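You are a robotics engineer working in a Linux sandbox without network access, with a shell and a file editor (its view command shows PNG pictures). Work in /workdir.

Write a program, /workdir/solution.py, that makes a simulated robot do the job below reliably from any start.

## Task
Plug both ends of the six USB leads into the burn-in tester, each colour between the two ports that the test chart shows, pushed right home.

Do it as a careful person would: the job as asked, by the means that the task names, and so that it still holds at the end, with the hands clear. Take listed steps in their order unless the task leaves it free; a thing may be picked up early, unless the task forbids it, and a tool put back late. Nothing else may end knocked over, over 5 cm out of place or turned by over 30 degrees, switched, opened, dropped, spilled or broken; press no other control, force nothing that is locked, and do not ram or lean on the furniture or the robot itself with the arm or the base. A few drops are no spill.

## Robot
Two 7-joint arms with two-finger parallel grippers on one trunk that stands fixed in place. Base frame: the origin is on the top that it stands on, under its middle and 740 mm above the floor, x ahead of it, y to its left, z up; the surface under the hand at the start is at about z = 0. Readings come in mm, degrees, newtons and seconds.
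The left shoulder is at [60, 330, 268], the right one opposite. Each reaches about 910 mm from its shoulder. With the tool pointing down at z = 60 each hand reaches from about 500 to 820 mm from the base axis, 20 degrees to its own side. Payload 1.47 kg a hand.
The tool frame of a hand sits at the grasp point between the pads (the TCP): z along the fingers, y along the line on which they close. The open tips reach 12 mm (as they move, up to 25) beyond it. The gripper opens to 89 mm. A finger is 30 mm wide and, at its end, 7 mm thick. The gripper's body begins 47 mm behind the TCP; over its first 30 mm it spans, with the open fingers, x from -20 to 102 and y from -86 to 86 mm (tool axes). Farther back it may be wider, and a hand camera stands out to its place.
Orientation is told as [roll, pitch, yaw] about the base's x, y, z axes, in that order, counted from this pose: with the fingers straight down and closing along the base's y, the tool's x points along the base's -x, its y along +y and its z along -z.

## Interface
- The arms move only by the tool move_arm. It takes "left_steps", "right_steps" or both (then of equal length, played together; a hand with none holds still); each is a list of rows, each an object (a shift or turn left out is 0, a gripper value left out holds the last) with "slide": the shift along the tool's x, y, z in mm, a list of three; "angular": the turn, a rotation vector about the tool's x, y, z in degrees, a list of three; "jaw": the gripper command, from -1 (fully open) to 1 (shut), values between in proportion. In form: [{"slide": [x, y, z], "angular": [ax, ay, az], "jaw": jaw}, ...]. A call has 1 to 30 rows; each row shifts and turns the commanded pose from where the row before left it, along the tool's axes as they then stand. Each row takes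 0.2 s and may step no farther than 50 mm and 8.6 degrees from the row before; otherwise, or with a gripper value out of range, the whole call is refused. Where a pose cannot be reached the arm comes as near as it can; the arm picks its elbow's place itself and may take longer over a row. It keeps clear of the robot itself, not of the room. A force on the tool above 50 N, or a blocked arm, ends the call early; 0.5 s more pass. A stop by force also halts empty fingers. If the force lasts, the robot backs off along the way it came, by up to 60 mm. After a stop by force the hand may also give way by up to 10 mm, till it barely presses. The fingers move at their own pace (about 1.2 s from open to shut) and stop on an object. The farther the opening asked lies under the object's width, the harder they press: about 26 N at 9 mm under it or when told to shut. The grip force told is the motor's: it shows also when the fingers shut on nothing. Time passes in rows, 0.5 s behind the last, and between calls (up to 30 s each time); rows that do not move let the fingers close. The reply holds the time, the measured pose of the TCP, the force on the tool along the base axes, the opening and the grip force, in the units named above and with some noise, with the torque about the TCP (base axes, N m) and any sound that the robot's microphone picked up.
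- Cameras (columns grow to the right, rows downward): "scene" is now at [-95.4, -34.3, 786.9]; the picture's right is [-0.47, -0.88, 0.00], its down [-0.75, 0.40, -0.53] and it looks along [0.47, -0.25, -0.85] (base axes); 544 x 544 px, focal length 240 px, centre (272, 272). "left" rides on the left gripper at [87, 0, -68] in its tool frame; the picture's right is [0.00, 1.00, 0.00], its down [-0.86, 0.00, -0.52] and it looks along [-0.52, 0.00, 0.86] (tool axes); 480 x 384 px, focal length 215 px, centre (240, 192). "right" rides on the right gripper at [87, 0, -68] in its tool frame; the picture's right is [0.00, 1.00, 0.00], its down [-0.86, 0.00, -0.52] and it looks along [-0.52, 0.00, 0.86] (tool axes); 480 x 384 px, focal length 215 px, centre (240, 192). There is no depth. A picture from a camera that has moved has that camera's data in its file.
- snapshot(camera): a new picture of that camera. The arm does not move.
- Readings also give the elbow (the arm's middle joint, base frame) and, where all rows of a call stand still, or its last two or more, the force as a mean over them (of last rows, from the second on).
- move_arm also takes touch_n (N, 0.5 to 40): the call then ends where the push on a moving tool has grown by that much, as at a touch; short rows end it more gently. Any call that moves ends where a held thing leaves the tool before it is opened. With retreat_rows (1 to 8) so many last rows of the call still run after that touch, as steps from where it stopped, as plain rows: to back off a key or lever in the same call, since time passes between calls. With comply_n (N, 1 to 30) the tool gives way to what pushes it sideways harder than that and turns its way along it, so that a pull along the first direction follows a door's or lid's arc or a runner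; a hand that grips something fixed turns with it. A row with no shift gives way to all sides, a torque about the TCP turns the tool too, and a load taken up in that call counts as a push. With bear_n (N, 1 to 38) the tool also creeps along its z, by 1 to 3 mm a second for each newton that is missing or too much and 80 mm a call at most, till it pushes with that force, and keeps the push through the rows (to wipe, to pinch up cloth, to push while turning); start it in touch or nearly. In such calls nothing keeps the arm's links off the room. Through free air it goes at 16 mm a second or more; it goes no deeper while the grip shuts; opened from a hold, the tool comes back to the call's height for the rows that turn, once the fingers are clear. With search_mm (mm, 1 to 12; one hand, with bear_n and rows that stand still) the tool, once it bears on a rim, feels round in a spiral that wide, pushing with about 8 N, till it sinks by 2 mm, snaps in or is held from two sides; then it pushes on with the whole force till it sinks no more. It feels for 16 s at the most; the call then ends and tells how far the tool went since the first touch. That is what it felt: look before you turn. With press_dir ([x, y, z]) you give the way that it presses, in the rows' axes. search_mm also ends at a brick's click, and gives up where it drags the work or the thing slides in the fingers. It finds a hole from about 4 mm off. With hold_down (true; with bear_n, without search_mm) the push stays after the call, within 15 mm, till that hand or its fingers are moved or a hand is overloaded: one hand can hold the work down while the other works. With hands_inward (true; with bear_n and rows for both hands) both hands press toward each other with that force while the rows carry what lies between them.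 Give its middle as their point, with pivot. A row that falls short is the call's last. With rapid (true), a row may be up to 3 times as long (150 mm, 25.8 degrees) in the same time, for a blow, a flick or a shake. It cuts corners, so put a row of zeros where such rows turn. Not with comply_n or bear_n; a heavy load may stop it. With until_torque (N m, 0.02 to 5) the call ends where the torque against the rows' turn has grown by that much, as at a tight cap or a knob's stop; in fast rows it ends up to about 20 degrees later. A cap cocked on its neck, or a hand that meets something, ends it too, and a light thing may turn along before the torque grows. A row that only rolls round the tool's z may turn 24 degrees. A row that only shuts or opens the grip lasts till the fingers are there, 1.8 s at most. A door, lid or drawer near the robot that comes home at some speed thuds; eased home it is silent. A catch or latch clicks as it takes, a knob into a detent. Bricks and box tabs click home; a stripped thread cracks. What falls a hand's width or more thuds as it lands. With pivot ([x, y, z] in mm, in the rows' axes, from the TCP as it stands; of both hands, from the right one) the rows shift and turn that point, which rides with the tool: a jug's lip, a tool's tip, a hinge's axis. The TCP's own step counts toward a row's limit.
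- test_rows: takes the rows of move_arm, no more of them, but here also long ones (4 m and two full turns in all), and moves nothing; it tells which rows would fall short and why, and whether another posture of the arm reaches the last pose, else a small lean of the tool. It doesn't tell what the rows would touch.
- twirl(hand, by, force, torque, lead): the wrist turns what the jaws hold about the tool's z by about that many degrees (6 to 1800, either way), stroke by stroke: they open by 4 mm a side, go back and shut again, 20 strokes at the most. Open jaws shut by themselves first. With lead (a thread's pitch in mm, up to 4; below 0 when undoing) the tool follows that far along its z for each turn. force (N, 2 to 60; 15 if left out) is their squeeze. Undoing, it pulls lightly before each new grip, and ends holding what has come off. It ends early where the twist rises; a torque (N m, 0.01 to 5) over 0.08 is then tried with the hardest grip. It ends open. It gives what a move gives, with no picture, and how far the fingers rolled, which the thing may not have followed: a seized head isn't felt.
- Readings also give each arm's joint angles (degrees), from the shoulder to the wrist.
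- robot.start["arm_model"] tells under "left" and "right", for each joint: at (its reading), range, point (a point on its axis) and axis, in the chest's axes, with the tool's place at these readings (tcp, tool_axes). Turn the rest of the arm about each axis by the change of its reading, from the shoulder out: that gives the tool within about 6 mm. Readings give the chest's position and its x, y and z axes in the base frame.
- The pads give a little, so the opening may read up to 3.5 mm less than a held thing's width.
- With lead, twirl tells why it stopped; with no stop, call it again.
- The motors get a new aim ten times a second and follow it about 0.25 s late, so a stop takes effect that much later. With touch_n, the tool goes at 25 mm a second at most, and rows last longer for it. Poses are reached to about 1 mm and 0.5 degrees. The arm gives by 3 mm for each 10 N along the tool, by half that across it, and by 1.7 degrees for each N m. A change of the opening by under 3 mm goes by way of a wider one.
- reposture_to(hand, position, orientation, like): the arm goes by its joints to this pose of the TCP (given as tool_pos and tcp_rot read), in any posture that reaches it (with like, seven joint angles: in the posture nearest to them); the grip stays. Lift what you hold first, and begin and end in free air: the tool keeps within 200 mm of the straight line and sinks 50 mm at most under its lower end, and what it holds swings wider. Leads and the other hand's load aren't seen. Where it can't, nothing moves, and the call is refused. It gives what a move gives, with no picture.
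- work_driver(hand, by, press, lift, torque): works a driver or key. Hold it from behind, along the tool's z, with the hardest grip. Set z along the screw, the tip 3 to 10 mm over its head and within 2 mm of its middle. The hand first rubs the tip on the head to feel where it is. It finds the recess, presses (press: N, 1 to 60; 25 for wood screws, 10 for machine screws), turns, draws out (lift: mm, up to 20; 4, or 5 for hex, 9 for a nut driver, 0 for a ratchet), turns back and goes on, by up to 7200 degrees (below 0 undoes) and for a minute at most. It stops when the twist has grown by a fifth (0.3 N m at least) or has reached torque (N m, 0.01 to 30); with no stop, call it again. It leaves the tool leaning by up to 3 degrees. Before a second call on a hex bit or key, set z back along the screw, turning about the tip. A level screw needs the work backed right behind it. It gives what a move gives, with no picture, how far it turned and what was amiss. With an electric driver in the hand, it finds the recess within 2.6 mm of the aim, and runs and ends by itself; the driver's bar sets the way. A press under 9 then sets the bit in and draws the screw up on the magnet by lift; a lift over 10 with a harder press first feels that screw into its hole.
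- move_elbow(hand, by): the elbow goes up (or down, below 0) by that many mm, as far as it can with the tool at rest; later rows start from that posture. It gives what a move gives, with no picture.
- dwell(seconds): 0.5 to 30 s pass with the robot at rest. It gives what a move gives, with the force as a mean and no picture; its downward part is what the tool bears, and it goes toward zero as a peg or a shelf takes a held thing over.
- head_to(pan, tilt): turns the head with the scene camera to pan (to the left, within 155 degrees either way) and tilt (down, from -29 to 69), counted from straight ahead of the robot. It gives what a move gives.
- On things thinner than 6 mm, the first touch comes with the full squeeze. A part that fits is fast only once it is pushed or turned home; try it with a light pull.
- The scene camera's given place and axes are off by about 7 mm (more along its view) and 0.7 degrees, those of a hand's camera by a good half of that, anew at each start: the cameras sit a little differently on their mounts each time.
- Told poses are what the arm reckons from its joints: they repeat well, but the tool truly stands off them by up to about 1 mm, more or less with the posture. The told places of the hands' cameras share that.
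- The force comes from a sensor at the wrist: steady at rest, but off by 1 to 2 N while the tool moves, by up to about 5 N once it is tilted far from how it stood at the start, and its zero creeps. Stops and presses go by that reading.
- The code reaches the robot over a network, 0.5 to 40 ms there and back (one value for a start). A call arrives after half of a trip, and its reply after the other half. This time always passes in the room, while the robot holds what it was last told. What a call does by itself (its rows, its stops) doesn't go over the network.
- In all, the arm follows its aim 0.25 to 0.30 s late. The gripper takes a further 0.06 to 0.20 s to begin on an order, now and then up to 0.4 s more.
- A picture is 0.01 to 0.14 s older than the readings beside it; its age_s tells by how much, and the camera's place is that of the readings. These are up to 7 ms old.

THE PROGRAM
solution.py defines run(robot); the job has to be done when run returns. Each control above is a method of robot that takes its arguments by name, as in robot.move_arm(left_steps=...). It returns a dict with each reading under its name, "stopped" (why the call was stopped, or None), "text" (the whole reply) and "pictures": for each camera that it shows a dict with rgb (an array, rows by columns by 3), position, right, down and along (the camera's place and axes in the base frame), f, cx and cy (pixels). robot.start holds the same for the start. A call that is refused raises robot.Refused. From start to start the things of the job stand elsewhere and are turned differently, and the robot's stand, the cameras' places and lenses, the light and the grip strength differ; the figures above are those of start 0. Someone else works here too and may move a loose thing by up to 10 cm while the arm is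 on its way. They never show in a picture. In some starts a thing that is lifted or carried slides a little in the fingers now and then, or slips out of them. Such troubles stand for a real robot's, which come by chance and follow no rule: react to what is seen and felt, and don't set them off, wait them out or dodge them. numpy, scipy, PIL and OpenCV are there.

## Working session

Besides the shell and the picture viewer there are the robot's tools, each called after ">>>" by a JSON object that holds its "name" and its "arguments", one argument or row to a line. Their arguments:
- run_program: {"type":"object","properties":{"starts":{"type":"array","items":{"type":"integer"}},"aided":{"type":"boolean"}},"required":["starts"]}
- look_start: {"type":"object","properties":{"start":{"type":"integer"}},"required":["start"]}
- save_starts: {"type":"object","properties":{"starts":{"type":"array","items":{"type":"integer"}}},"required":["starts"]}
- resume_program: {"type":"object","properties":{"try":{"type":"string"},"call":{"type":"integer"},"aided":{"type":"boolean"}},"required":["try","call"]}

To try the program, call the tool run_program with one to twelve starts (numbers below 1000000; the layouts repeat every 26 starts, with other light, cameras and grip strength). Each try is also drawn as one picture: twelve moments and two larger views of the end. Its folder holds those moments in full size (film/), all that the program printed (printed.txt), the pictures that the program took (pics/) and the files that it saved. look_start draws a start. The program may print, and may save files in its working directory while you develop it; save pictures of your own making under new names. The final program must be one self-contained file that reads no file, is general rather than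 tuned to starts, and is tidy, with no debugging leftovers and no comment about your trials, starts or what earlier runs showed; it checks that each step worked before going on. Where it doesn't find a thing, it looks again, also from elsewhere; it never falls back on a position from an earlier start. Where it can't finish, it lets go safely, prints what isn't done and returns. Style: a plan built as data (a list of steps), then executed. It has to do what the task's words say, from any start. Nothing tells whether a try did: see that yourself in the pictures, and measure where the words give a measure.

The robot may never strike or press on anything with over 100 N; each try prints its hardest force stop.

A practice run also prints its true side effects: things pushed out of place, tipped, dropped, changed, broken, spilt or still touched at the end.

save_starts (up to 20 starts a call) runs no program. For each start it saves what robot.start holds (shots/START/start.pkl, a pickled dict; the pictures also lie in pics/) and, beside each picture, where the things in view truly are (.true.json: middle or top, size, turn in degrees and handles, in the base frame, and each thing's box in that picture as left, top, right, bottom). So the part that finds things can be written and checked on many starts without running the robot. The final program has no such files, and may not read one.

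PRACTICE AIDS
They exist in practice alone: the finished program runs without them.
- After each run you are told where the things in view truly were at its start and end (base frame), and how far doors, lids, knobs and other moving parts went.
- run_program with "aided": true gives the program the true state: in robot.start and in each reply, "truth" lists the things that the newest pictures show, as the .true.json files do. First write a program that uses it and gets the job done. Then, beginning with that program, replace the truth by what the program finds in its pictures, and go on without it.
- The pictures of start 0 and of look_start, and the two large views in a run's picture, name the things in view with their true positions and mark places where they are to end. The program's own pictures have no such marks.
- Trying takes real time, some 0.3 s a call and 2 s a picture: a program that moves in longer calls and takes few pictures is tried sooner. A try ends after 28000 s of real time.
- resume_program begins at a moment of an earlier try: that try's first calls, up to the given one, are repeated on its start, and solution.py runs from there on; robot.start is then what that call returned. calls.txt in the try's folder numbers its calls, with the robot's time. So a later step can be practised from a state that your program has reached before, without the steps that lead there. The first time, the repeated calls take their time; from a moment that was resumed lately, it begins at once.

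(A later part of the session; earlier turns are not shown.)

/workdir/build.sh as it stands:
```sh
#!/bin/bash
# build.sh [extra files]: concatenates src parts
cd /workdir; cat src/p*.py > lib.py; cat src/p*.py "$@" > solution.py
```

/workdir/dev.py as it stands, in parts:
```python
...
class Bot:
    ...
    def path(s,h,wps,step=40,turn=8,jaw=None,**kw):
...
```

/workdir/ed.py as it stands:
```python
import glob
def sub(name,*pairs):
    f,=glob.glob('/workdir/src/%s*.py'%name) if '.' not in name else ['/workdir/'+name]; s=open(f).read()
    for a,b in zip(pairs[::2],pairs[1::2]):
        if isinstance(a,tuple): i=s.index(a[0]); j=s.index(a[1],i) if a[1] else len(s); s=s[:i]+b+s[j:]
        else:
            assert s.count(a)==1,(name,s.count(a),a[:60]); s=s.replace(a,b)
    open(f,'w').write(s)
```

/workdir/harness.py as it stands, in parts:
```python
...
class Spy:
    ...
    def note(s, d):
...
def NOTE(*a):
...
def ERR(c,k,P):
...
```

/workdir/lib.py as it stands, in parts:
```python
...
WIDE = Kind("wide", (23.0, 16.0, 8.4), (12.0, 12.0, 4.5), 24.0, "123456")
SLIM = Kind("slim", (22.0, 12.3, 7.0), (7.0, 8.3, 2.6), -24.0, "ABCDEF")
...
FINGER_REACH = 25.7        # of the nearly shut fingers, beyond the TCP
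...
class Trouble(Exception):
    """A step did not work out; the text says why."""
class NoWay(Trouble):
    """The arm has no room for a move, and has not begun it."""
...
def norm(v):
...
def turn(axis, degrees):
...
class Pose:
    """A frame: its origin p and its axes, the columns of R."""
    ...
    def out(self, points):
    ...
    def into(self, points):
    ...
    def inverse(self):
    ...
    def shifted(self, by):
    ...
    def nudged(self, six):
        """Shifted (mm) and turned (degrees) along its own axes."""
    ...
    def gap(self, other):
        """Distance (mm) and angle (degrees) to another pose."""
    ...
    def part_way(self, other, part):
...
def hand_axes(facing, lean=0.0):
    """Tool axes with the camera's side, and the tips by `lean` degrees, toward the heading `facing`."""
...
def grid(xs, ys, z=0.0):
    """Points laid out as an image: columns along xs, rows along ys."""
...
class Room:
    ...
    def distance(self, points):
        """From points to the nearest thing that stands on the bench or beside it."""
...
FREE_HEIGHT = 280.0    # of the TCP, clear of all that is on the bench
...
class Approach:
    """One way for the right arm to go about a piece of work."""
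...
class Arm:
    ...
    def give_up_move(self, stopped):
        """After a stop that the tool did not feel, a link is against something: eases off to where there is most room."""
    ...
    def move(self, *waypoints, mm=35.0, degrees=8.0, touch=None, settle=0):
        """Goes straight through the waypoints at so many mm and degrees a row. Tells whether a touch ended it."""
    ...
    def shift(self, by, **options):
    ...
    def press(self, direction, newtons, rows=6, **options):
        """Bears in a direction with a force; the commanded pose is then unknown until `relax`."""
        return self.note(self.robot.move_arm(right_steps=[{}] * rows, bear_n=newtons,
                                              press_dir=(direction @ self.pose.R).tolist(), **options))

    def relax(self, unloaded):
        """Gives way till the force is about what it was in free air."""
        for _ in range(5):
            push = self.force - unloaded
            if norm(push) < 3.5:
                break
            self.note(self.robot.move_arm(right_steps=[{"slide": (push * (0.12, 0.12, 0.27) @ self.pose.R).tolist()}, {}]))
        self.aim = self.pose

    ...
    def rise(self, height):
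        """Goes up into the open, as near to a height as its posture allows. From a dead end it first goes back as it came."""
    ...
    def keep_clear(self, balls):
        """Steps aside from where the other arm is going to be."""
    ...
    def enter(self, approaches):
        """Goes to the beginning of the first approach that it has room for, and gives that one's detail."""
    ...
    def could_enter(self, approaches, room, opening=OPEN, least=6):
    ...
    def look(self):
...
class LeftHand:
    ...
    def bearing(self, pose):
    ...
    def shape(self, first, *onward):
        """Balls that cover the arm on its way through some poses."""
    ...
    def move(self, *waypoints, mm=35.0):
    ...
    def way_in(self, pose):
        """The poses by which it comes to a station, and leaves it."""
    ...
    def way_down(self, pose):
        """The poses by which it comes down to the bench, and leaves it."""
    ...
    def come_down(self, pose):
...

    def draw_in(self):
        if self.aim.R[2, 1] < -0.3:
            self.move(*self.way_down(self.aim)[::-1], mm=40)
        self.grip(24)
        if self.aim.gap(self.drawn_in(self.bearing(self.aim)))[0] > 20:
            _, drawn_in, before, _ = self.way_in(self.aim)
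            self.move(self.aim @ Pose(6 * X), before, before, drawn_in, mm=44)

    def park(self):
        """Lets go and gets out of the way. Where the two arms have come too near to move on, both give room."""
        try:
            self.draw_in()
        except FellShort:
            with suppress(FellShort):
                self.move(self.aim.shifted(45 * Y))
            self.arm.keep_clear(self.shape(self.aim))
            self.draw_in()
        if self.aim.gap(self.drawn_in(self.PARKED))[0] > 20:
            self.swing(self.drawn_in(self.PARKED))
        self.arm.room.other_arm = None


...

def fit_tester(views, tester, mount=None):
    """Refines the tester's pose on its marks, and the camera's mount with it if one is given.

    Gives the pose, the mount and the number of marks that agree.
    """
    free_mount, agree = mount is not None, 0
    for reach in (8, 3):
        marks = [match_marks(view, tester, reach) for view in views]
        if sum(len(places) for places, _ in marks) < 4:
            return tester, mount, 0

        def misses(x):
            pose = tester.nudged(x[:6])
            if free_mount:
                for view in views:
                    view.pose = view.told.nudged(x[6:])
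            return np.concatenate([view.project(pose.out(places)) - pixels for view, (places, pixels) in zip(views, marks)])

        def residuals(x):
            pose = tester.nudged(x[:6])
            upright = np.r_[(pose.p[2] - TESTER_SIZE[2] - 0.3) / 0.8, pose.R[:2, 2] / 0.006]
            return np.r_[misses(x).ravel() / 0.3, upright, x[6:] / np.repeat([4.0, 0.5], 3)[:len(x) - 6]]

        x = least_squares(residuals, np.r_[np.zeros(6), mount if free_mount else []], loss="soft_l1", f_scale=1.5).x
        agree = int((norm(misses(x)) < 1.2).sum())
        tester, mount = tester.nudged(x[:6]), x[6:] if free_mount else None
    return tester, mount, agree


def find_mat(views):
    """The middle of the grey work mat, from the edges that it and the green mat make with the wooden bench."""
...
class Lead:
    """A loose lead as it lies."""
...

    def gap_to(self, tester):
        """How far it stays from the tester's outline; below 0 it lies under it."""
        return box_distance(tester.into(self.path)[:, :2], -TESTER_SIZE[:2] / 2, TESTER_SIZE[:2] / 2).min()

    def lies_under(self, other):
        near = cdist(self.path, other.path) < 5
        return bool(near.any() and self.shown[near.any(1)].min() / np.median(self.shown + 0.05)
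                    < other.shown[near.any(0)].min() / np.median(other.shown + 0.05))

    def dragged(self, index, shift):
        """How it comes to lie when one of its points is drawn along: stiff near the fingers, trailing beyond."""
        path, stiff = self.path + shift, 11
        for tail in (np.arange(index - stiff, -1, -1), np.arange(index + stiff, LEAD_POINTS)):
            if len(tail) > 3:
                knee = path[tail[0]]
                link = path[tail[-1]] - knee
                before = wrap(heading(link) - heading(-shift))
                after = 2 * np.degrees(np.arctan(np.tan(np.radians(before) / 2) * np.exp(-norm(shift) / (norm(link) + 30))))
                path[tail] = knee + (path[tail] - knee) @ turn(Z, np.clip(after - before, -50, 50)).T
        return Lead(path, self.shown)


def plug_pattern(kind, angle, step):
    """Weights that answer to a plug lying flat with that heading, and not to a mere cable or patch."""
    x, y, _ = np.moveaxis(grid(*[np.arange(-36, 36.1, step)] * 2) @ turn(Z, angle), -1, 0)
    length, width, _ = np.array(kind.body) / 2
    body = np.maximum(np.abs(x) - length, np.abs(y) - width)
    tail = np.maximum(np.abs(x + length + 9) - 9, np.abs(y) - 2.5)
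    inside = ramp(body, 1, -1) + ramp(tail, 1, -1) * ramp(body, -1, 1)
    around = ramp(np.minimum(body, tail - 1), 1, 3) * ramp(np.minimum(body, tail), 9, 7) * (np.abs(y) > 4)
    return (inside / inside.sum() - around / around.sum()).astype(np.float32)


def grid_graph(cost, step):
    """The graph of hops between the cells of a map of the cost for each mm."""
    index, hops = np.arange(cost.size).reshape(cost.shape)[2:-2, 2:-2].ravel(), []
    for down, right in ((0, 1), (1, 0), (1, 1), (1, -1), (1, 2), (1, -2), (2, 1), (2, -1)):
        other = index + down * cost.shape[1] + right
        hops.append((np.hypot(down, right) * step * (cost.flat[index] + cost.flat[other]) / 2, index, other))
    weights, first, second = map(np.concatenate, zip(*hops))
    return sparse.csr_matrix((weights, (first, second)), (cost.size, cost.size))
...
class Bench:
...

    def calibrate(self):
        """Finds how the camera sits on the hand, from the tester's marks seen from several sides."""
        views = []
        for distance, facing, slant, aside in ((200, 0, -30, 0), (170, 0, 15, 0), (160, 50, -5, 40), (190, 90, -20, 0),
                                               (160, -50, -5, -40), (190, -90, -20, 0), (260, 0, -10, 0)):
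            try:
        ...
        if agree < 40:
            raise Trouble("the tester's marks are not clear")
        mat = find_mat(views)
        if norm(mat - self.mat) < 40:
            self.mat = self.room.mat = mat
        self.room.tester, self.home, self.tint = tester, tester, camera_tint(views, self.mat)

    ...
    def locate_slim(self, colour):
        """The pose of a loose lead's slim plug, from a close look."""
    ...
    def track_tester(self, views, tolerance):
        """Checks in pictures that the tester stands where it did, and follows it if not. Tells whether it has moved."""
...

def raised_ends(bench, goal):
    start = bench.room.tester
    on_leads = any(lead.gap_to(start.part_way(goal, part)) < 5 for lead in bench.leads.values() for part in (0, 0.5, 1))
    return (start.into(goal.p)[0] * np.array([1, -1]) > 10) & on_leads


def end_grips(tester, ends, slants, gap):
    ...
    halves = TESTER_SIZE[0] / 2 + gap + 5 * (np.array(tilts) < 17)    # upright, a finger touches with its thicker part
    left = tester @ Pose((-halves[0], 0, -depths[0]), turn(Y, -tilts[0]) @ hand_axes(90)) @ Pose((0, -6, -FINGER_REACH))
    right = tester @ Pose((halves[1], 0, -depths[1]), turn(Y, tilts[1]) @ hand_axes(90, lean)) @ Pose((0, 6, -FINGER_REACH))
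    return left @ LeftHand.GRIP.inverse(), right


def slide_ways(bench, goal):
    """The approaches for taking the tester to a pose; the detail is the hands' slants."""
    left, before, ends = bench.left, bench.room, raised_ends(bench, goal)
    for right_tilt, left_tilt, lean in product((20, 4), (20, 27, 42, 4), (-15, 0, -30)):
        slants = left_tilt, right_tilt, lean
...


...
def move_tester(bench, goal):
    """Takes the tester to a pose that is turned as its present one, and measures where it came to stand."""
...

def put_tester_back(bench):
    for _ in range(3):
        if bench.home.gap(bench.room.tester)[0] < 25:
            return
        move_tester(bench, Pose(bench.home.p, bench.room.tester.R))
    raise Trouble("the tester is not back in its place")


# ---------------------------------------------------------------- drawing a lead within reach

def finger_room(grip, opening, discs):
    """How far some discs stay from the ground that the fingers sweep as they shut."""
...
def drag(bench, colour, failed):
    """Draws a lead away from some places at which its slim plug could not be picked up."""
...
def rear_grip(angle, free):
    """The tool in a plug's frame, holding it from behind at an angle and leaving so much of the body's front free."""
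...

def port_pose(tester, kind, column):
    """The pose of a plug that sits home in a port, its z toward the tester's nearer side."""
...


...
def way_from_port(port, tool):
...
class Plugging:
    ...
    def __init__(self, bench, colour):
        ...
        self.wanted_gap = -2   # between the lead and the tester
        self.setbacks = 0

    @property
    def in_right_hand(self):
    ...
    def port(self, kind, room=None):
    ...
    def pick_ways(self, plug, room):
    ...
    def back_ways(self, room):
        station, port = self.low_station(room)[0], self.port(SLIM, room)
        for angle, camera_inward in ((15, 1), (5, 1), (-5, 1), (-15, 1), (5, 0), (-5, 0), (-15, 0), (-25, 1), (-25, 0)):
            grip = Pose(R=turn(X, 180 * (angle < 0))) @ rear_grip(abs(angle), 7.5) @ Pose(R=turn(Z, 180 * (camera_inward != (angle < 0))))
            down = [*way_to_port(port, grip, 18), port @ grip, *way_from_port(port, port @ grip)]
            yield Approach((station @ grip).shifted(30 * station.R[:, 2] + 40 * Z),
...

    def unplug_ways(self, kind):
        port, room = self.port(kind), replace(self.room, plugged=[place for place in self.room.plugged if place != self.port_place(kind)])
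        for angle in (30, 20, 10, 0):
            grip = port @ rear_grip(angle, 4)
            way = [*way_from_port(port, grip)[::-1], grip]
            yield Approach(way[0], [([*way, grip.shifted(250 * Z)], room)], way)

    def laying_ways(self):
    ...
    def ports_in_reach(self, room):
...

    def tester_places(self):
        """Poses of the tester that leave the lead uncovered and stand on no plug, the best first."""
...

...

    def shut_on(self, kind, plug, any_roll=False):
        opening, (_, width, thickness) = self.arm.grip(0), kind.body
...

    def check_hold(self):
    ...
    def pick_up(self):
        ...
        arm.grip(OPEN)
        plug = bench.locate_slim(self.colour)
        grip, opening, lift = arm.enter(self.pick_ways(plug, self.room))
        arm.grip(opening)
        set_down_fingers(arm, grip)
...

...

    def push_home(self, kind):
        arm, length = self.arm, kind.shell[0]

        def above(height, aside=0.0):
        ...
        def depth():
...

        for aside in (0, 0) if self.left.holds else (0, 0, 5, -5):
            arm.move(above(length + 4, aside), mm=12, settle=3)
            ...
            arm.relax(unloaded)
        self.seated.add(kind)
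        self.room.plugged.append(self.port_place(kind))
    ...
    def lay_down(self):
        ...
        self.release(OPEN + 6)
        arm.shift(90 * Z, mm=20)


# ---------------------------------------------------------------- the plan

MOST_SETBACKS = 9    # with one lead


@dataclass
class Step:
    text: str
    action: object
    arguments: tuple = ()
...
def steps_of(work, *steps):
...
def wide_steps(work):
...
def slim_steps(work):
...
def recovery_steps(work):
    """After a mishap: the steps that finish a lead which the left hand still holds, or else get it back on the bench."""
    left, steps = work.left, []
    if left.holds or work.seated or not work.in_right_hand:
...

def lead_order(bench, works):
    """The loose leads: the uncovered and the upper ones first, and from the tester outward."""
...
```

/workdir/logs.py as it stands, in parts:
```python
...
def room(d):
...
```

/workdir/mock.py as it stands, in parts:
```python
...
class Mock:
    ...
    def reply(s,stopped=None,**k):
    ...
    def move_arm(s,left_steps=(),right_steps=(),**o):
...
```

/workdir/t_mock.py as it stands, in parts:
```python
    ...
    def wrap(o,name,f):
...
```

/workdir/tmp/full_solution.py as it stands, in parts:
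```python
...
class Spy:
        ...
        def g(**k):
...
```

```bash
cd /workdir && export OMP_NUM_THREADS=1 OPENBLAS_NUM_THREADS=1; for r in runs/042*; do echo -n "${r:14} "; grep -E "pick it up.*touch_n': 3.0.*as much" $r/trace.txt | sed -E 's/.*-> \[[^,]*,[^,]*, ([0-9.]+)\].*/\1/' | tr '\n' ' '; echo; done; cat > e1.py <<'E'
from ed import sub
sub('p3',('''        return self.note(self.robot.move_arm(right_steps=[{}] * rows, bear_n''','''
    def relax'''),'''        stopped = self.note(self.robot.move_arm(right_steps=[{}] * rows, bear_n=newtons, press_dir=(direction @ self.pose.R).tolist(), **options))
        if stopped and "passed its limit" in stopped:
            self.give_up_move(stopped)
        return stopped
''',
('''    def draw_in(self):''','''    def park(self)'''),'''    def draw_in(self, opening=24):
        if self.aim.R[2, 1] < -0.3:
            self.move(*self.way_down(self.aim)[::-1], mm=40)
        self.grip(opening)
        if self.aim.gap(self.drawn_in(self.bearing(self.aim)))[0] > 20:
            _, drawn_in, before, _ = self.way_in(self.aim)
            self.move(self.aim @ Pose(6 * X), before, before, drawn_in, mm=44)

''')
sub('p4','def fit_tester(views, tester, mount=None):','def fit_tester(views, tester, mount=None, felt=None):',
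'''    Gives the pose, the mount and the number of marks that agree.
''','''    Its top is made to pass through the point `felt`. Gives the pose, the mount and the number of marks that agree.
''',
'''        def misses(x):
            pose = tester.nudged(x[:6])
''','''        def posed(x):
            pose = tester.nudged(x[:6])
            return pose if felt is None else pose.shifted(pose.into(felt)[2] * Z)

        def misses(x):
            pose = posed(x)
''','tester, mount = tester.nudged(x[:6]), x[6:]','tester, mount = posed(x), x[6:]')
sub('p7','''    def calibrate(self):
        """Finds how the camera sits on the hand, from the tester's marks seen from several sides."""
''','''    def feel_tester(self):
        """A point of the tester's top as the fingertips find it, or None."""
        arm, tester = self.arm, self.room.tester
        tools = [tester @ Pose((u, 0, FINGER_REACH), hand_axes(facing)) for u in (0, -60, 60) for facing in (90, 45, 135)]
        tool = arm.enter(Approach(tool.shifted(50 * Z), [([tool.shifted(10 * Z)], self.room)], tool) for tool in tools)
        arm.move(tool.shifted(8 * Z), mm=15, settle=2)
        arm.move(tool.shifted(-8 * Z), mm=1.5, touch=4)
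        tip = arm.pose.out(FINGER_REACH * Z)
        arm.move(tool.shifted(50 * Z))
        NOTE('felt', tip, tester.into(tip))
        return tip if abs(tester.into(tip)[2]) < 5 else None

    def calibrate(self):
        """Finds how the camera sits on the hand, from the tester's marks seen from several sides."""
''',
'''            raise Trouble("the tester's marks are not clear")
        mat = find_mat(views)''','''            raise Trouble("the tester's marks are not clear")
        self.room.tester = tester
        tester, self.arm.mount, agree2 = fit_tester(views, tester, self.arm.mount, self.feel_tester())
        NOTE('agree', len(views), agree, agree2)
        mat = find_mat(views)''')
sub('p8a','''def raised_ends(bench, goal):
    start = bench.room.tester
    on_leads = any(lead.gap_to(start.part_way(goal, part)) < 5 for lead in bench.leads.values() for part in (0, 0.5, 1))
    return (start.into(goal.p)[0] * np.array([1, -1]) > 10) & on_leads
''','''def plug_gap(bench, tester):
    """How far the loose plugs stay from the tester's outline."""
    return min([Lead(lead.path[[0, -1]], None).gap_to(tester) for lead in bench.leads.values()], default=99)


def passes_plugs(bench, goal):
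    start = bench.room.tester
    return min(plug_gap(bench, start.part_way(goal, part)) for part in (0.25, 0.5, 0.75)) < min(plug_gap(bench, start), 12) - 3


def raised_ends(bench, goal):
    start = bench.room.tester
    on_leads = any(lead.gap_to(start.part_way(goal, part)) < 5 for lead in bench.leads.values() for part in (0, 0.5, 1))
    return (start.into(goal.p)[0] * np.array([1, -1]) > 10) & on_leads | passes_plugs(bench, goal)
''',
'''    left = tester @ Pose((-halves[0], 0,''','''    aside = 50 * np.sin(np.radians(lean))    # keeps the finger's link between the rows of plugs
    left = tester @ Pose((-halves[0], 0,''',
'Pose((halves[1], 0, -depths[1])','Pose((halves[1], aside, -depths[1])',
'product((20, 4), (20, 27, 42, 4), (-15, 0, -30))','product((20, 4), (20, 27, 42, 4), (-15, 0, -30))')
sub('p8c',
'''def port_pose(''','''def steep_grips(free):
    """Grips from behind, nearly in line with the plug, with the hand's camera on either side."""
    for angle, camera_inward in ((15, 1), (5, 1), (-5, 1), (-15, 1), (5, 0), (-5, 0), (-15, 0), (-25, 1), (-25, 0)):
        yield Pose(R=turn(X, 180 * (angle < 0))) @ rear_grip(abs(angle), free) @ Pose(R=turn(Z, 180 * (camera_inward != (angle < 0))))


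def port_pose(''',
'''        for angle, camera_inward in ((15, 1), (5, 1), (-5, 1), (-15, 1), (5, 0), (-5, 0), (-15, 0), (-25, 1), (-25, 0)):
            grip = Pose(R=turn(X, 180 * (angle < 0))) @ rear_grip(abs(angle), 7.5) @ Pose(R=turn(Z, 180 * (camera_inward != (angle < 0))))
''','''        for grip in steep_grips(7.5):
''',
'''        for angle in (30, 20, 10, 0):
            grip = port @ rear_grip(angle, 4)
            way = [*way_from_port(port, grip)[::-1], grip]
            yield Approach(way[0], [([*way, grip.shifted(250 * Z)], room)], way)
''','''        for grip in [rear_grip(30, 4), *steep_grips(6)]:
            way = [*way_from_port(port, port @ grip)[::-1], port @ grip]
            yield Approach(way[0], [([*way, way[-1].shifted(250 * Z)], room)], way)
''',
'''        self.setbacks = 0

''','''        self.picked_at = []    # where the hand has tried to pick the slim plug up
        self.setbacks = 0

''',
('''    def tester_places(self):''','''    def shut_on('''),'''    def gap_to(self, tester):
        return np.inf if self.seated else self.bench.lead(self.colour).gap_to(tester)

    def tester_places(self):
        """Poses of the tester that leave the lead uncovered and stand on no plug, the best first."""
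        bench, tester, bare, found = self.bench, self.room.tester, replace(self.room, tester=None), []
        rim = grid(np.linspace(-120, 120, 9), (-60, 60), -25).reshape(-1, 3)
        for along, ahead in product(range(-330, 331, 15), range(-45, 106, 15)):
            place = tester.shifted(along * tester.R[:, 0] * (1, 1, 0) + ahead * X)
            clear = min(bare.distance(place.out(rim)).min(), norm(place.out(rim) - self.arm.model.base).min() - 70)
            gaps = np.array([self.gap_to(place), plug_gap(bench, place)])
            if clear > 20 and (gaps > np.array([self.wanted_gap + 15, 28]) - 12 * (self.setbacks > 3)).all():
                covered, lifted = sum(other.gap_to(place) < 10 for other in bench.leads.values()), passes_plugs(bench, place)
                if not lifted or self.setbacks > 1:
                    found.append((np.hypot(along, 1.5 * ahead) + 2 * np.maximum(45 - gaps, 0).sum() + 50 * covered + 400 * lifted, place))
        return [place for _, place in sorted(found, key=lambda pair: pair[0])]

    def tester_goal(self):
        """Where to take the tester next: to a good place, or else a part of the way there."""
        places = self.tester_places()
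        for part, least in ((1, 6), (1, 2.5), (0.5, 2.5), (0.25, 2.5))[:2 + self.setbacks]:
            failed = [self.room.tester]
            for place in places:
                if all(place.gap(other)[0] > 20 for other in failed):
                    goal = self.room.tester.part_way(place, part)
                    if self.arm.could_enter(slide_ways(self.bench, goal), self.room, 0, least) and self.ports_in_reach(replace(self.room, tester=place)):
                        return goal
                    failed.append(place)
        raise NoWay("there is no place for the tester")

    # ------------------------------------------------------------ the steps

    def make_way(self):
        """Moves the tester if it stands on the lead, or where the arm cannot serve the lead's ports."""
        for _ in range(4):
            if not self.seated:
                self.bench.lead(self.colour)
            if self.gap_to(self.room.tester) > self.wanted_gap and self.ports_in_reach(self.room):
                return
            move_tester(self.bench, self.tester_goal())
        raise Trouble("the tester is still in the way")

    def bring_within_reach(self):
        failed = []
        for _ in range(6):
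            lead = self.bench.lead(self.colour)
            tries = sum(norm(place - lead.path[0]) < 15 for place in self.picked_at)
            if tries < 2 and self.arm.could_enter(self.pick_ways(lead.plug(SLIM), self.room), self.room):
                return
            failed.append(lead.path[0])
            self.picked_at = []
            drag(self.bench, self.colour, failed)
        raise Trouble("the slim plug stays out of reach")

''',
'''        plug = bench.locate_slim(self.colour)
''','''        plug = bench.locate_slim(self.colour)
        self.picked_at.append(lead.path[0])
''',
('''        for aside in (0, 0) if self.left.holds''','''        self.seated.add(kind)'''),'''        for aside in (0, 0) if self.left.holds else (0, 0, 4, -4):
            arm.move(above(length + 4, aside), mm=12, settle=3)
            if self.bench.track_tester([arm.look()], 1.5):
                arm.move(above(length + 4, aside), mm=12, settle=3)
            self.check_hold()
            unloaded, arm.heard = arm.force, ""
            NOTE(self.colour, 'held', ERR(self.colour, kind, arm.pose @ self.held))
            arm.move(above(length - 6, aside), mm=2, touch=4)
            first, t0 = depth(), arm.reply["time_s"]
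            rim = min(depth(), 2)
            entered = arm.press(-Z, FEELING_FORCE + max(unloaded[2], 0), rows=3, search_mm=5)
            info = '%.1f %.0fs' % (depth(), arm.reply["time_s"] - t0), (entered or '')[31:50]
            if entered or depth() > rim + 2.5:
                arm.press(-Z, 22)
            if "snap" in arm.heard or depth() > length - 3.5:
                if kind is WIDE:
                    arm.relax(unloaded)
                    self.grip_higher(kind)
                arm.press(-Z, 25 if kind is WIDE else 18)
            NOTE(self.colour, kind.name, '%.1f %.1f' % (first, depth()), [arm.heard], self.port(kind).into((arm.pose @ self.held).p)[1:], *info)
            arm.relax(unloaded)
            if "snap" in arm.heard:
                break
            arm.shift(max(depth() + 4, 2) * Z, mm=5)
        else:
            raise Trouble(f"the {kind.name} plug does not go in")
''',
'''    def push_home(self, kind):''','''    def grip_higher(self, kind):
        """Lets a plug straighten in its port, where it may have wedged short of home, and grips it anew."""
        plug = self.arm.pose @ self.held
        self.arm.grip(kind.body[1] + 6)
        self.arm.aim = self.arm.pose
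        self.arm.shift(1.5 * Z)
        self.shut_on(kind, plug)

    def push_home(self, kind):''',
'''        arm.shift(90 * Z, mm=20)
''','''        arm.shift(90 * Z, mm=20)

    def lay_down_with_left(self):
        left = self.left
        spots = (self.bench.mat + grid((-80, 0, 80), (0, 70, 140), 18)).reshape(-1, 3)
        spot = Pose(spots[np.argmax(self.room.distance(spots))] + FINGER_REACH * Z, hand_axes(0)) @ left.GRIP.inverse()
        self.arm.rise(FREE_HEIGHT)
        left.draw_in(0)
        self.arm.keep_clear(left.shape(*left.way_down(spot)))
        left.come_down(spot)
        left.grip(24)
''')
sub('p8a',('''def put_tester_back''',None),'''def put_tester_back(bench):
    for _ in range(4):
        tester = bench.room.tester
        if bench.home.gap(tester)[0] < 25:
            return
        goals = [tester.shifted(part * (bench.home.p - tester.p)) for part in (1, 0.85, 0.5)]
        move_tester(bench, next((goal for goal in goals if bench.arm.could_enter(slide_ways(bench, goal), bench.room, 0, 2.5)), goals[0]))
    raise Trouble("the tester is not back in its place")


''')
sub('p9',('''    left, steps = work.left, []''','''def lead_order'''),'''    left, steps, hopeful = work.left, [], work.setbacks < MOST_SETBACKS
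    if left.holds or work.seated or not work.in_right_hand:
        steps += steps_of(work, ("draw the right hand off", work.back_out))
    if left.holds and hopeful and work.setbacks % 3:
        return steps + ([] if work.seated else wide_steps(work)) + slim_steps(work)
    hanging, half_done = left.holds and not work.seated, hopeful and len(work.seated) == 1
    if hanging:
        steps += steps_of(work, ("take it from the left hand", work.take_back) if hopeful else ("let go of it", work.lay_down_with_left))
    steps += steps_of(work, ("move the left arm aside", left.park))
    if half_done:
        steps += steps_of(work, ("measure the tester", work.bench.check_tester), ("bring the tester within reach", work.make_way),
                          ("unplug it", work.unplug, tuple(work.seated)))
    if half_done or hanging and hopeful or work.in_right_hand and not (left.holds or work.seated):
        steps += steps_of(work, ("lay it down", work.lay_down))
    return steps + steps_of(work, ("measure the tester", work.bench.check_tester))


''')
E
python e1.py && ./build.sh harness.py && cat mock.py t_mock.py
```

```text
156 25.9 25.9 
159 25.2 24.8 24.9 25.4 25.2 25.3 25.4 
160 25.1 25.1 24.9 25.1 25.2 25.2 
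161 25.2 25.2 25.1 25.3 25.3 25.3 
169 25.4 25.5 25.5 25.4 25.6 25.4 
170 25.3 
171 26.8 26.6 25.9 27.0 25.9 25.3 
172 25.3 25.7 25.3 25.7 25.7 25.4 
174 25.2 25.2 25.3 25.7 25.7 25.2 
175 25.5 25.5 25.4 25.1 25.1 
178 25.4 25.2 25.3 25.2 25.3 25.5 
181 25.4 25.5 25.5 25.3 25.5 25.3 
"""Kinematic stand-in for the robot, to try the planning offline."""
import pickle,sys,time,glob,json
import numpy as np
class Refused(Exception): pass
class Mock:
    Refused=Refused
    def __init__(s,S,start):
        s.S=S; s.start=start; s.K={h:S.Kinematics(start,h) for h in('left','right')}; s.q={h:np.radians(start[h+'_joint angles']) for h in s.K}
        s.aim={h:S.read_pose(start,h) for h in s.K}; s.w={h:88.7 for h in s.K}; s.t=0; s.held=lambda h:0; s.rep=0; s.gap=99
    def reply(s,stopped=None,**k):
        d=dict(text='',stopped=stopped,time_s=s.t,**k)
        for h in s.K:
            a=s.S.pose_arguments(s.K[h].pose(s.q[h])); d.update({h+'_tool_pos':np.round(a['position'],1).tolist(),h+'_tcp_rot':np.round(a['orientation'],2).tolist(),h+'_joint angles':np.degrees(s.q[h]).tolist(),h+'_width':s.w[h],h+'_wrist_force':[0,0,0]})
        return d
    def check(s):
        (a,ra),(b,rb)=[s.K[h].balls(s.q[h][None],s.w[h]) for h in s.K]; D=s.S.cdist(a[0],b[0])-ra[:,None]-rb; D[-12:,-12:]=99
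        if D.min()<min(s.gap,0): print('  ARMS TOUCH',round(D.min()),np.unravel_index(D.argmin(),D.shape),s.S.TAG[0])
        s.gap=min(s.gap,D.min())
    def move_arm(s,left_steps=(),right_steps=(),**o):
        S=s.S
        for i in range(max(len(left_steps),len(right_steps))):
            for h,rows in (('left',left_steps),('right',right_steps)):
                if not rows: continue
                r=rows[i]; assert len(rows)<=30 and np.linalg.norm(r.get('slide',0))<=50 and np.linalg.norm(r.get('angular',0))<=8.6
                s.aim[h]=s.aim[h].nudged(np.r_[r.get('slide',[0,0,0]),r.get('angular',[0,0,0])])
                s.q[h]=s.K[h].solve(s.q[h][None],s.aim[h],3)[0][0]
                if 'jaw' in r: s.w[h]=(1-r['jaw'])*44.5; s.w[h]=max(s.w[h],s.held(h)) if r['jaw']>.9 else s.w[h]
            s.t+=.2; s.check()
        s.t+=.5
        return s.reply(**({'heard':'snap'} if 'bear_n' in o else {}))
    def reposture_to(s,hand,position,orientation,like):
        s.aim[hand]=s.S.read_pose({'x_tool_pos':position,'x_tcp_rot':orientation},'x'); q0=s.q[hand]; q1=s.K[hand].solve(np.radians([like]),s.aim[hand],5)[0][0]
        for k in np.linspace(0,1,8): s.q[hand]=q0+k*(q1-q0); s.check()
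        s.t+=2.5; s.rep+=hand=='right'; return s.reply()
    def move_elbow(s,hand,by):
        K=s.K[hand]; print('  elbow',np.degrees(s.q[hand]).round(),K.swivel(s.q[hand][None]).round()); q=s.q[hand].copy(); q[0]=-np.radians(s.S.heading(s.aim[hand].p-K.base)); q[2]=q[4]=0; s.q[hand]=K.solve(q[None],s.aim[hand],9)[0][0]; return s.reply()
    def dwell(s,seconds): s.t+=seconds; return s.reply()
    def snapshot(s,camera):
        p0=s.start['pictures']['right']; M=s.K['right'].pose(s.q['right'])@s.S.read_pose(s.start,'right').inverse()
        return {'pictures':{'right':dict(p0,position=M.out(p0['position']),**{k:M.R@p0[k] for k in('right','down','along')})}}
import sys,os,io,contextlib,traceback,time,pickle
import solution as S, numpy as np, mock
def one(n):
    D=pickle.load(open('tmp/layout%d.pkl'%n,'rb')); tester=S.Pose(*D['tester']); chart=S.Pose(*D['chart']); B=[]
    R=mock.Mock(S,pickle.load(open('shots/%d/start.pkl'%n,'rb')))
    init=S.Bench.__init__; S.Bench.__init__=lambda b,r:(init(b,r),B.append(b),b.leads.update({c:S.Lead(*p) for c,p in D['paths'].items()}))[0]
    S.search_tester=lambda *a:(B[0].room.tester or tester,1); S.fit_tester=lambda v,t,m=None:(t,m,99); S.find_chart=lambda *a:(chart,1); fm=S.find_mat; S.find_mat=lambda v:B[0].mat if B else fm(v); S.camera_tint=lambda *a:np.ones(3)
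    S.read_chart=lambda *a:{(c,k):k.labels.index(l) for k,ls in ((S.WIDE,'123456'),(S.SLIM,'CAEBFD')) for c,l in zip(S.COLOURS,ls)}
    S.find_leads=lambda *a:dict(B[0].leads); S.bench_pixels=lambda *a:0; S.Arm.look=S._look; S.NOTE=lambda *a:0
    S.match_marks=lambda *a:(np.zeros((0,3)),np.zeros((0,2)))
    S.Bench.locate_slim=lambda b,c:b.leads[c].plug(S.SLIM); S.Bench.locate_hanging=lambda b,c,v,e:(e,1)
    R.held=lambda h:0 if 'tester' in S.TAG[0] else 7 if h=='left' else 16 if 'wide' in S.TAG[0] else 12.3
    def wrap(o,name,f):
        g=getattr(o,name)
        def h(*a,**k): r=g(*a,**k); f(r,*a); return r
        setattr(o,name,h)
    def entered(r,*a):
        t=S.TAG[0]; c=t[:3]
        if 'reach' in t: g,sh,op,af=r; print(c+':drag(i%d,tilt%d,%d,%d)'%(S.norm(B[0].leads[t.split()[0]].path-g.out((0,0,25))).argmin(),np.degrees(np.arccos(-g.R[2,2]*.99999)),*sh[:2]),end=' ')
        elif 'slim plug back' in t and not os.environ.get('A'): print(c,end=' ')
        elif 'slim plug back' in t: print(c+':a%d%s'%(round(-np.degrees(np.arcsin(r.R[2,2]))),'' if r.R[2,0]<0 else 'F'),end=' ')
    wrap(S.Arm,'enter',entered); S.NOTE=lambda *a:a[0]=='slide' and print(S.TAG[0][:3]+':%s(%d,%d)%s'%('TILT' if a[2].any() else 'SLIDE',*a[1][:2],'/'.join(map(str,a[3]))),end=' ')
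    S.MOST_SETBACKS=int(os.environ.get('MS',2)); wrap(S.Plugging,'note_setback',lambda r,w,t:setattr(w,'setbacks',w.setbacks+2))
    if os.environ.get("WHY"): import why; why.hook(S,os.environ["WHY"])
    o=io.StringIO(); t=time.time(); os.makedirs('/tmp/m%d'%n,exist_ok=True); os.chdir('/tmp/m%d'%n); open('trace.txt','w')
    with contextlib.redirect_stdout(o):
        try: S.run(R)
        except Exception: print("CRASH",S.TAG[0],traceback.format_exc()[-int(os.environ.get("TB",300)):])
    return '%d [cpu %.0f t %.0f gap %.0f] '%(n,time.time()-t,R.t,R.gap)+o.getvalue().strip()
from multiprocessing import Pool
for o in Pool(2,maxtasksperchild=1).imap(one,[int(a) for a in sys.argv[1:]] or [n for n in range(26) if n!=17]): print(o,flush=True)
```

```bash
cd /workdir && export OMP_NUM_THREADS=1 OPENBLAS_NUM_THREADS=1; sed -i 's/lambda v,t,m=None:(t,m,99)/lambda v,t,m=None,f=None:(t,m,99)/' t_mock.py; python - <<'E'
from ed import sub
sub('t_mock.py','''    if os.environ.get("WHY")''','''    if os.environ.get("INJ"):
        S.MOST_SETBACKS=3 if os.environ["INJ"]=='take_wide' else 9; name=os.environ["INJ"]; g=getattr(S.Plugging,name); cnt=[0]
        def bad(w,*a):
            cnt[0]+=1
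            if cnt[0]%2: raise S.Trouble('injected')
            return g(w,*a)
        setattr(S.Plugging,name,bad); wrap(S.Plugging,'lay_down',lambda r,w:w.bench.leads.update({w.colour:S.Lead(*D['paths'][w.colour])}))
    if os.environ.get("WHY")''')
E
timeout 570 python t_mock.py 4 9 15 20 8 19 2>&1 | cut -c1-420
```

```text
4 [cpu 23 t 413 gap 13] bla:TILT(60,60)20/20/-15 bla:drag(i1,tilt0,-60,-20) CRASH black lead: push the wide plug home [0].action(*plan[0].arguments)
    ~~~~~~~~~~~~~~^^^^^^^^^^^^^^^^^^^^
  File "/workdir/solution.py", line 2225, in push_home
    entered = arm.press(-Z, FEELING_FORCE + max(unloaded[2], 0), rows=3, search_mm=5)
                            ^^^^^^^^^^^^^
NameError: name 'FEELING_FORCE' is not defined
9 [cpu 10 t 215 gap 13] bla:drag(i5,tilt25,100,-20) CRASH black lead: push the wide plug home [0].action(*plan[0].arguments)
    ~~~~~~~~~~~~~~^^^^^^^^^^^^^^^^^^^^
  File "/workdir/solution.py", line 2225, in push_home
    entered = arm.press(-Z, FEELING_FORCE + max(unloaded[2], 0), rows=3, search_mm=5)
                            ^^^^^^^^^^^^^
NameError: name 'FEELING_FORCE' is not defined
15 [cpu 10 t 282 gap 13] bla:drag(i23,tilt0,80,-120) CRASH black lead: push the wide plug home [0].action(*plan[0].arguments)
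    ~~~~~~~~~~~~~~^^^^^^^^^^^^^^^^^^^^
  File "/workdir/solution.py", line 2225, in push_home
    entered = arm.press(-Z, FEELING_FORCE + max(unloaded[2], 0), rows=3, search_mm=5)
                            ^^^^^^^^^^^^^
NameError: name 'FEELING_FORCE' is not defined
20 [cpu 3 t 154 gap 13] CRASH yellow lead: push the wide plug home [0].action(*plan[0].arguments)
    ~~~~~~~~~~~~~~^^^^^^^^^^^^^^^^^^^^
  File "/workdir/solution.py", line 2225, in push_home
    entered = arm.press(-Z, FEELING_FORCE + max(unloaded[2], 0), rows=3, search_mm=5)
                            ^^^^^^^^^^^^^
NameError: name 'FEELING_FORCE' is not defined
8 [cpu 5 t 203 gap 13] CRASH red lead: push the wide plug home [0].action(*plan[0].arguments)
    ~~~~~~~~~~~~~~^^^^^^^^^^^^^^^^^^^^
  File "/workdir/solution.py", line 2225, in push_home
    entered = arm.press(-Z, FEELING_FORCE + max(unloaded[2], 0), rows=3, search_mm=5)
                            ^^^^^^^^^^^^^
NameError: name 'FEELING_FORCE' is not defined
19 [cpu 3 t 154 gap 13] CRASH blue lead: push the wide plug home [0].action(*plan[0].arguments)
    ~~~~~~~~~~~~~~^^^^^^^^^^^^^^^^^^^^
  File "/workdir/solution.py", line 2225, in push_home
    entered = arm.press(-Z, FEELING_FORCE + max(unloaded[2], 0), rows=3, search_mm=5)
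                            ^^^^^^^^^^^^^
NameError: name 'FEELING_FORCE' is not defined
```

```bash
cd /workdir && export OMP_NUM_THREADS=1 OPENBLAS_NUM_THREADS=1; INJ=take_wide timeout 280 python t_mock.py 1 3 2>&1 | cut -c1-200;  INJ=take_slim timeout 280 python t_mock.py 1 8 2>&1 | cut -c1-200
```

```text
1 [cpu 11 t 297 gap 13] red:drag(i20,tilt0,20,40) red lead: take the hanging wide plug: injected 106
CRASH black lead: push the wide plug home [0].action(*plan[0].arguments)
    ~~~~~~~~~~~~~~^^^^^^^^^^^^^^^^^^^^
  File "/workdir/solution.py", line 2225, in push_home
    entered = arm.press(-Z, FEELING_FORCE + max(unloaded[2], 0), rows=3, search_mm=5)
                            ^^^^^^^^^^^^^
NameError: name 'FEELING_FORCE' is not defined
3 [cpu 5 t 251 gap 13] white lead: take the hanging wide plug: injected 81
CRASH blue lead: push the wide plug home [0].action(*plan[0].arguments)
    ~~~~~~~~~~~~~~^^^^^^^^^^^^^^^^^^^^
  File "/workdir/solution.py", line 2225, in push_home
    entered = arm.press(-Z, FEELING_FORCE + max(unloaded[2], 0), rows=3, search_mm=5)
                            ^^^^^^^^^^^^^
NameError: name 'FEELING_FORCE' is not defined
1 [cpu 9 t 177 gap 13] red:drag(i20,tilt0,20,40) CRASH red lead: push the wide plug home [0].action(*plan[0].arguments)
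    ~~~~~~~~~~~~~~^^^^^^^^^^^^^^^^^^^^
  File "/workdir/solution.py", line 2225, in push_home
    entered = arm.press(-Z, FEELING_FORCE + max(unloaded[2], 0), rows=3, search_mm=5)
                            ^^^^^^^^^^^^^
NameError: name 'FEELING_FORCE' is not defined
8 [cpu 5 t 203 gap 13] CRASH red lead: push the wide plug home [0].action(*plan[0].arguments)
    ~~~~~~~~~~~~~~^^^^^^^^^^^^^^^^^^^^
  File "/workdir/solution.py", line 2225, in push_home
    entered = arm.press(-Z, FEELING_FORCE + max(unloaded[2], 0), rows=3, search_mm=5)
                            ^^^^^^^^^^^^^
NameError: name 'FEELING_FORCE' is not defined
```

```bash
cd /workdir && export OMP_NUM_THREADS=1 OPENBLAS_NUM_THREADS=1; python - <<'E'
from ed import sub
sub('p8c','''clear of the plugged ones
''','''clear of the plugged ones
FEELING_FORCE = 3.5     # N, on a plug that seeks its port; more would drag the tester about
''')
E
./build.sh harness.py; python -m pyflakes solution.py 2>&1 | head; timeout 570 python t_mock.py 4 9 15 20 8 19 2>&1 | cut -c1-420
```

```text
python3.13: No module named pyflakes
4 [cpu 103 t 1658 gap 13] bla:TILT(60,60)20/20/-15 bla:drag(i1,tilt0,-60,-20) bla whi:drag(i23,tilt25,200,20) whi yel blu gre:drag(i20,tilt6,100,-20) gre:drag(i1,tilt7,60,-20) gre:drag(i1,tilt0,40,0) gre:drag(i20,tilt0,100,-20) gre red:TILT(1,-165)27/4/-15 red:drag(i11,tilt0,-60,-140) red put:SLIDE(-61,105)27/4/-15
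9 [cpu 71 t 1075 gap 13] bla:drag(i5,tilt25,100,-20) bla whi yel:drag(i50,tilt0,100,160) yel:drag(i1,tilt0,40,-20) yel gre blu:drag(i5,tilt25,160,0) blu red:TILT(10,-90)20/4/-15 red put:SLIDE(-10,86)20/4/-15
15 [cpu 105 t 1367 gap 13] bla:drag(i23,tilt0,80,-120) bla yel blu gre red:TILT(-1,-134)20/4/-15 red:drag(i20,tilt0,120,140) red whi:SLIDE(27,30)20/4/-15 whi:drag(i0,tilt25,60,60) whi put:SLIDE(-26,104)20/4/-15
20 [cpu 29 t 948 gap 13] yel whi:drag(i1,tilt0,60,-100) whi bla gre blu red:TILT(-43,-134)42/4/-15 red put:SLIDE(42,132)42/4/-15
8 [cpu 45 t 1029 gap 13] red whi yel:drag(i14,tilt0,60,60) yel blu gre bla:TILT(-5,105)20/20/-15 bla:drag(i23,tilt0,140,-120) bla put:SLIDE(5,-105)20/20/-15
19 [cpu 47 t 1207 gap 13] blu gre whi:drag(i1,tilt0,80,80) whi yel bla:TILT(-11,135)4/20/-15 bla red:TILT(-6,-225)20/4/-15 red:drag(i8,tilt0,100,80) red put:SLIDE(18,90)20/4/-15
```

```bash
cd /workdir && export OMP_NUM_THREADS=1 OPENBLAS_NUM_THREADS=1; INJ=take_wide timeout 200 python t_mock.py 1 3 2>&1 | cut -c1-200;  INJ=take_slim timeout 370 python t_mock.py 1 8 2>&1 | cut -c1-200
```

```text
1 [cpu 27 t 751 gap 13] red:drag(i20,tilt0,20,40) red lead: take the hanging wide plug: injected 106
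bla white lead: take the hanging wide plug: injected 231
yel green lead: take the hanging wide plug: injected 345
blu:drag(i20,tilt6,0,100) blu Not done: the red lead is not plugged in at both ends.
Not done: the green lead is not plugged in at both ends.
Not done: the white lead is not plugged in at both ends.
3 [cpu 23 t 922 gap 13] white lead: take the hanging wide plug: injected 81
blu green lead: take the hanging wide plug: injected 203
yel black lead: take the hanging wide plug: injected 346
red:TILT(-16,-45)20/20/-30 red put:SLIDE(16,45)20/20/-30 Not done: the green lead is not plugged in at both ends.
Not done: the white lead is not plugged in at both ends.
Not done: the black lead is not plugged in at both ends.
```

```bash
cd /workdir && export OMP_NUM_THREADS=1 OPENBLAS_NUM_THREADS=1; (INJ=take_slim timeout 1500 python t_mock.py 1 8 > tmp/inj.txt 2>&1 &) ; sleep 5
```

```text
(no output)
```

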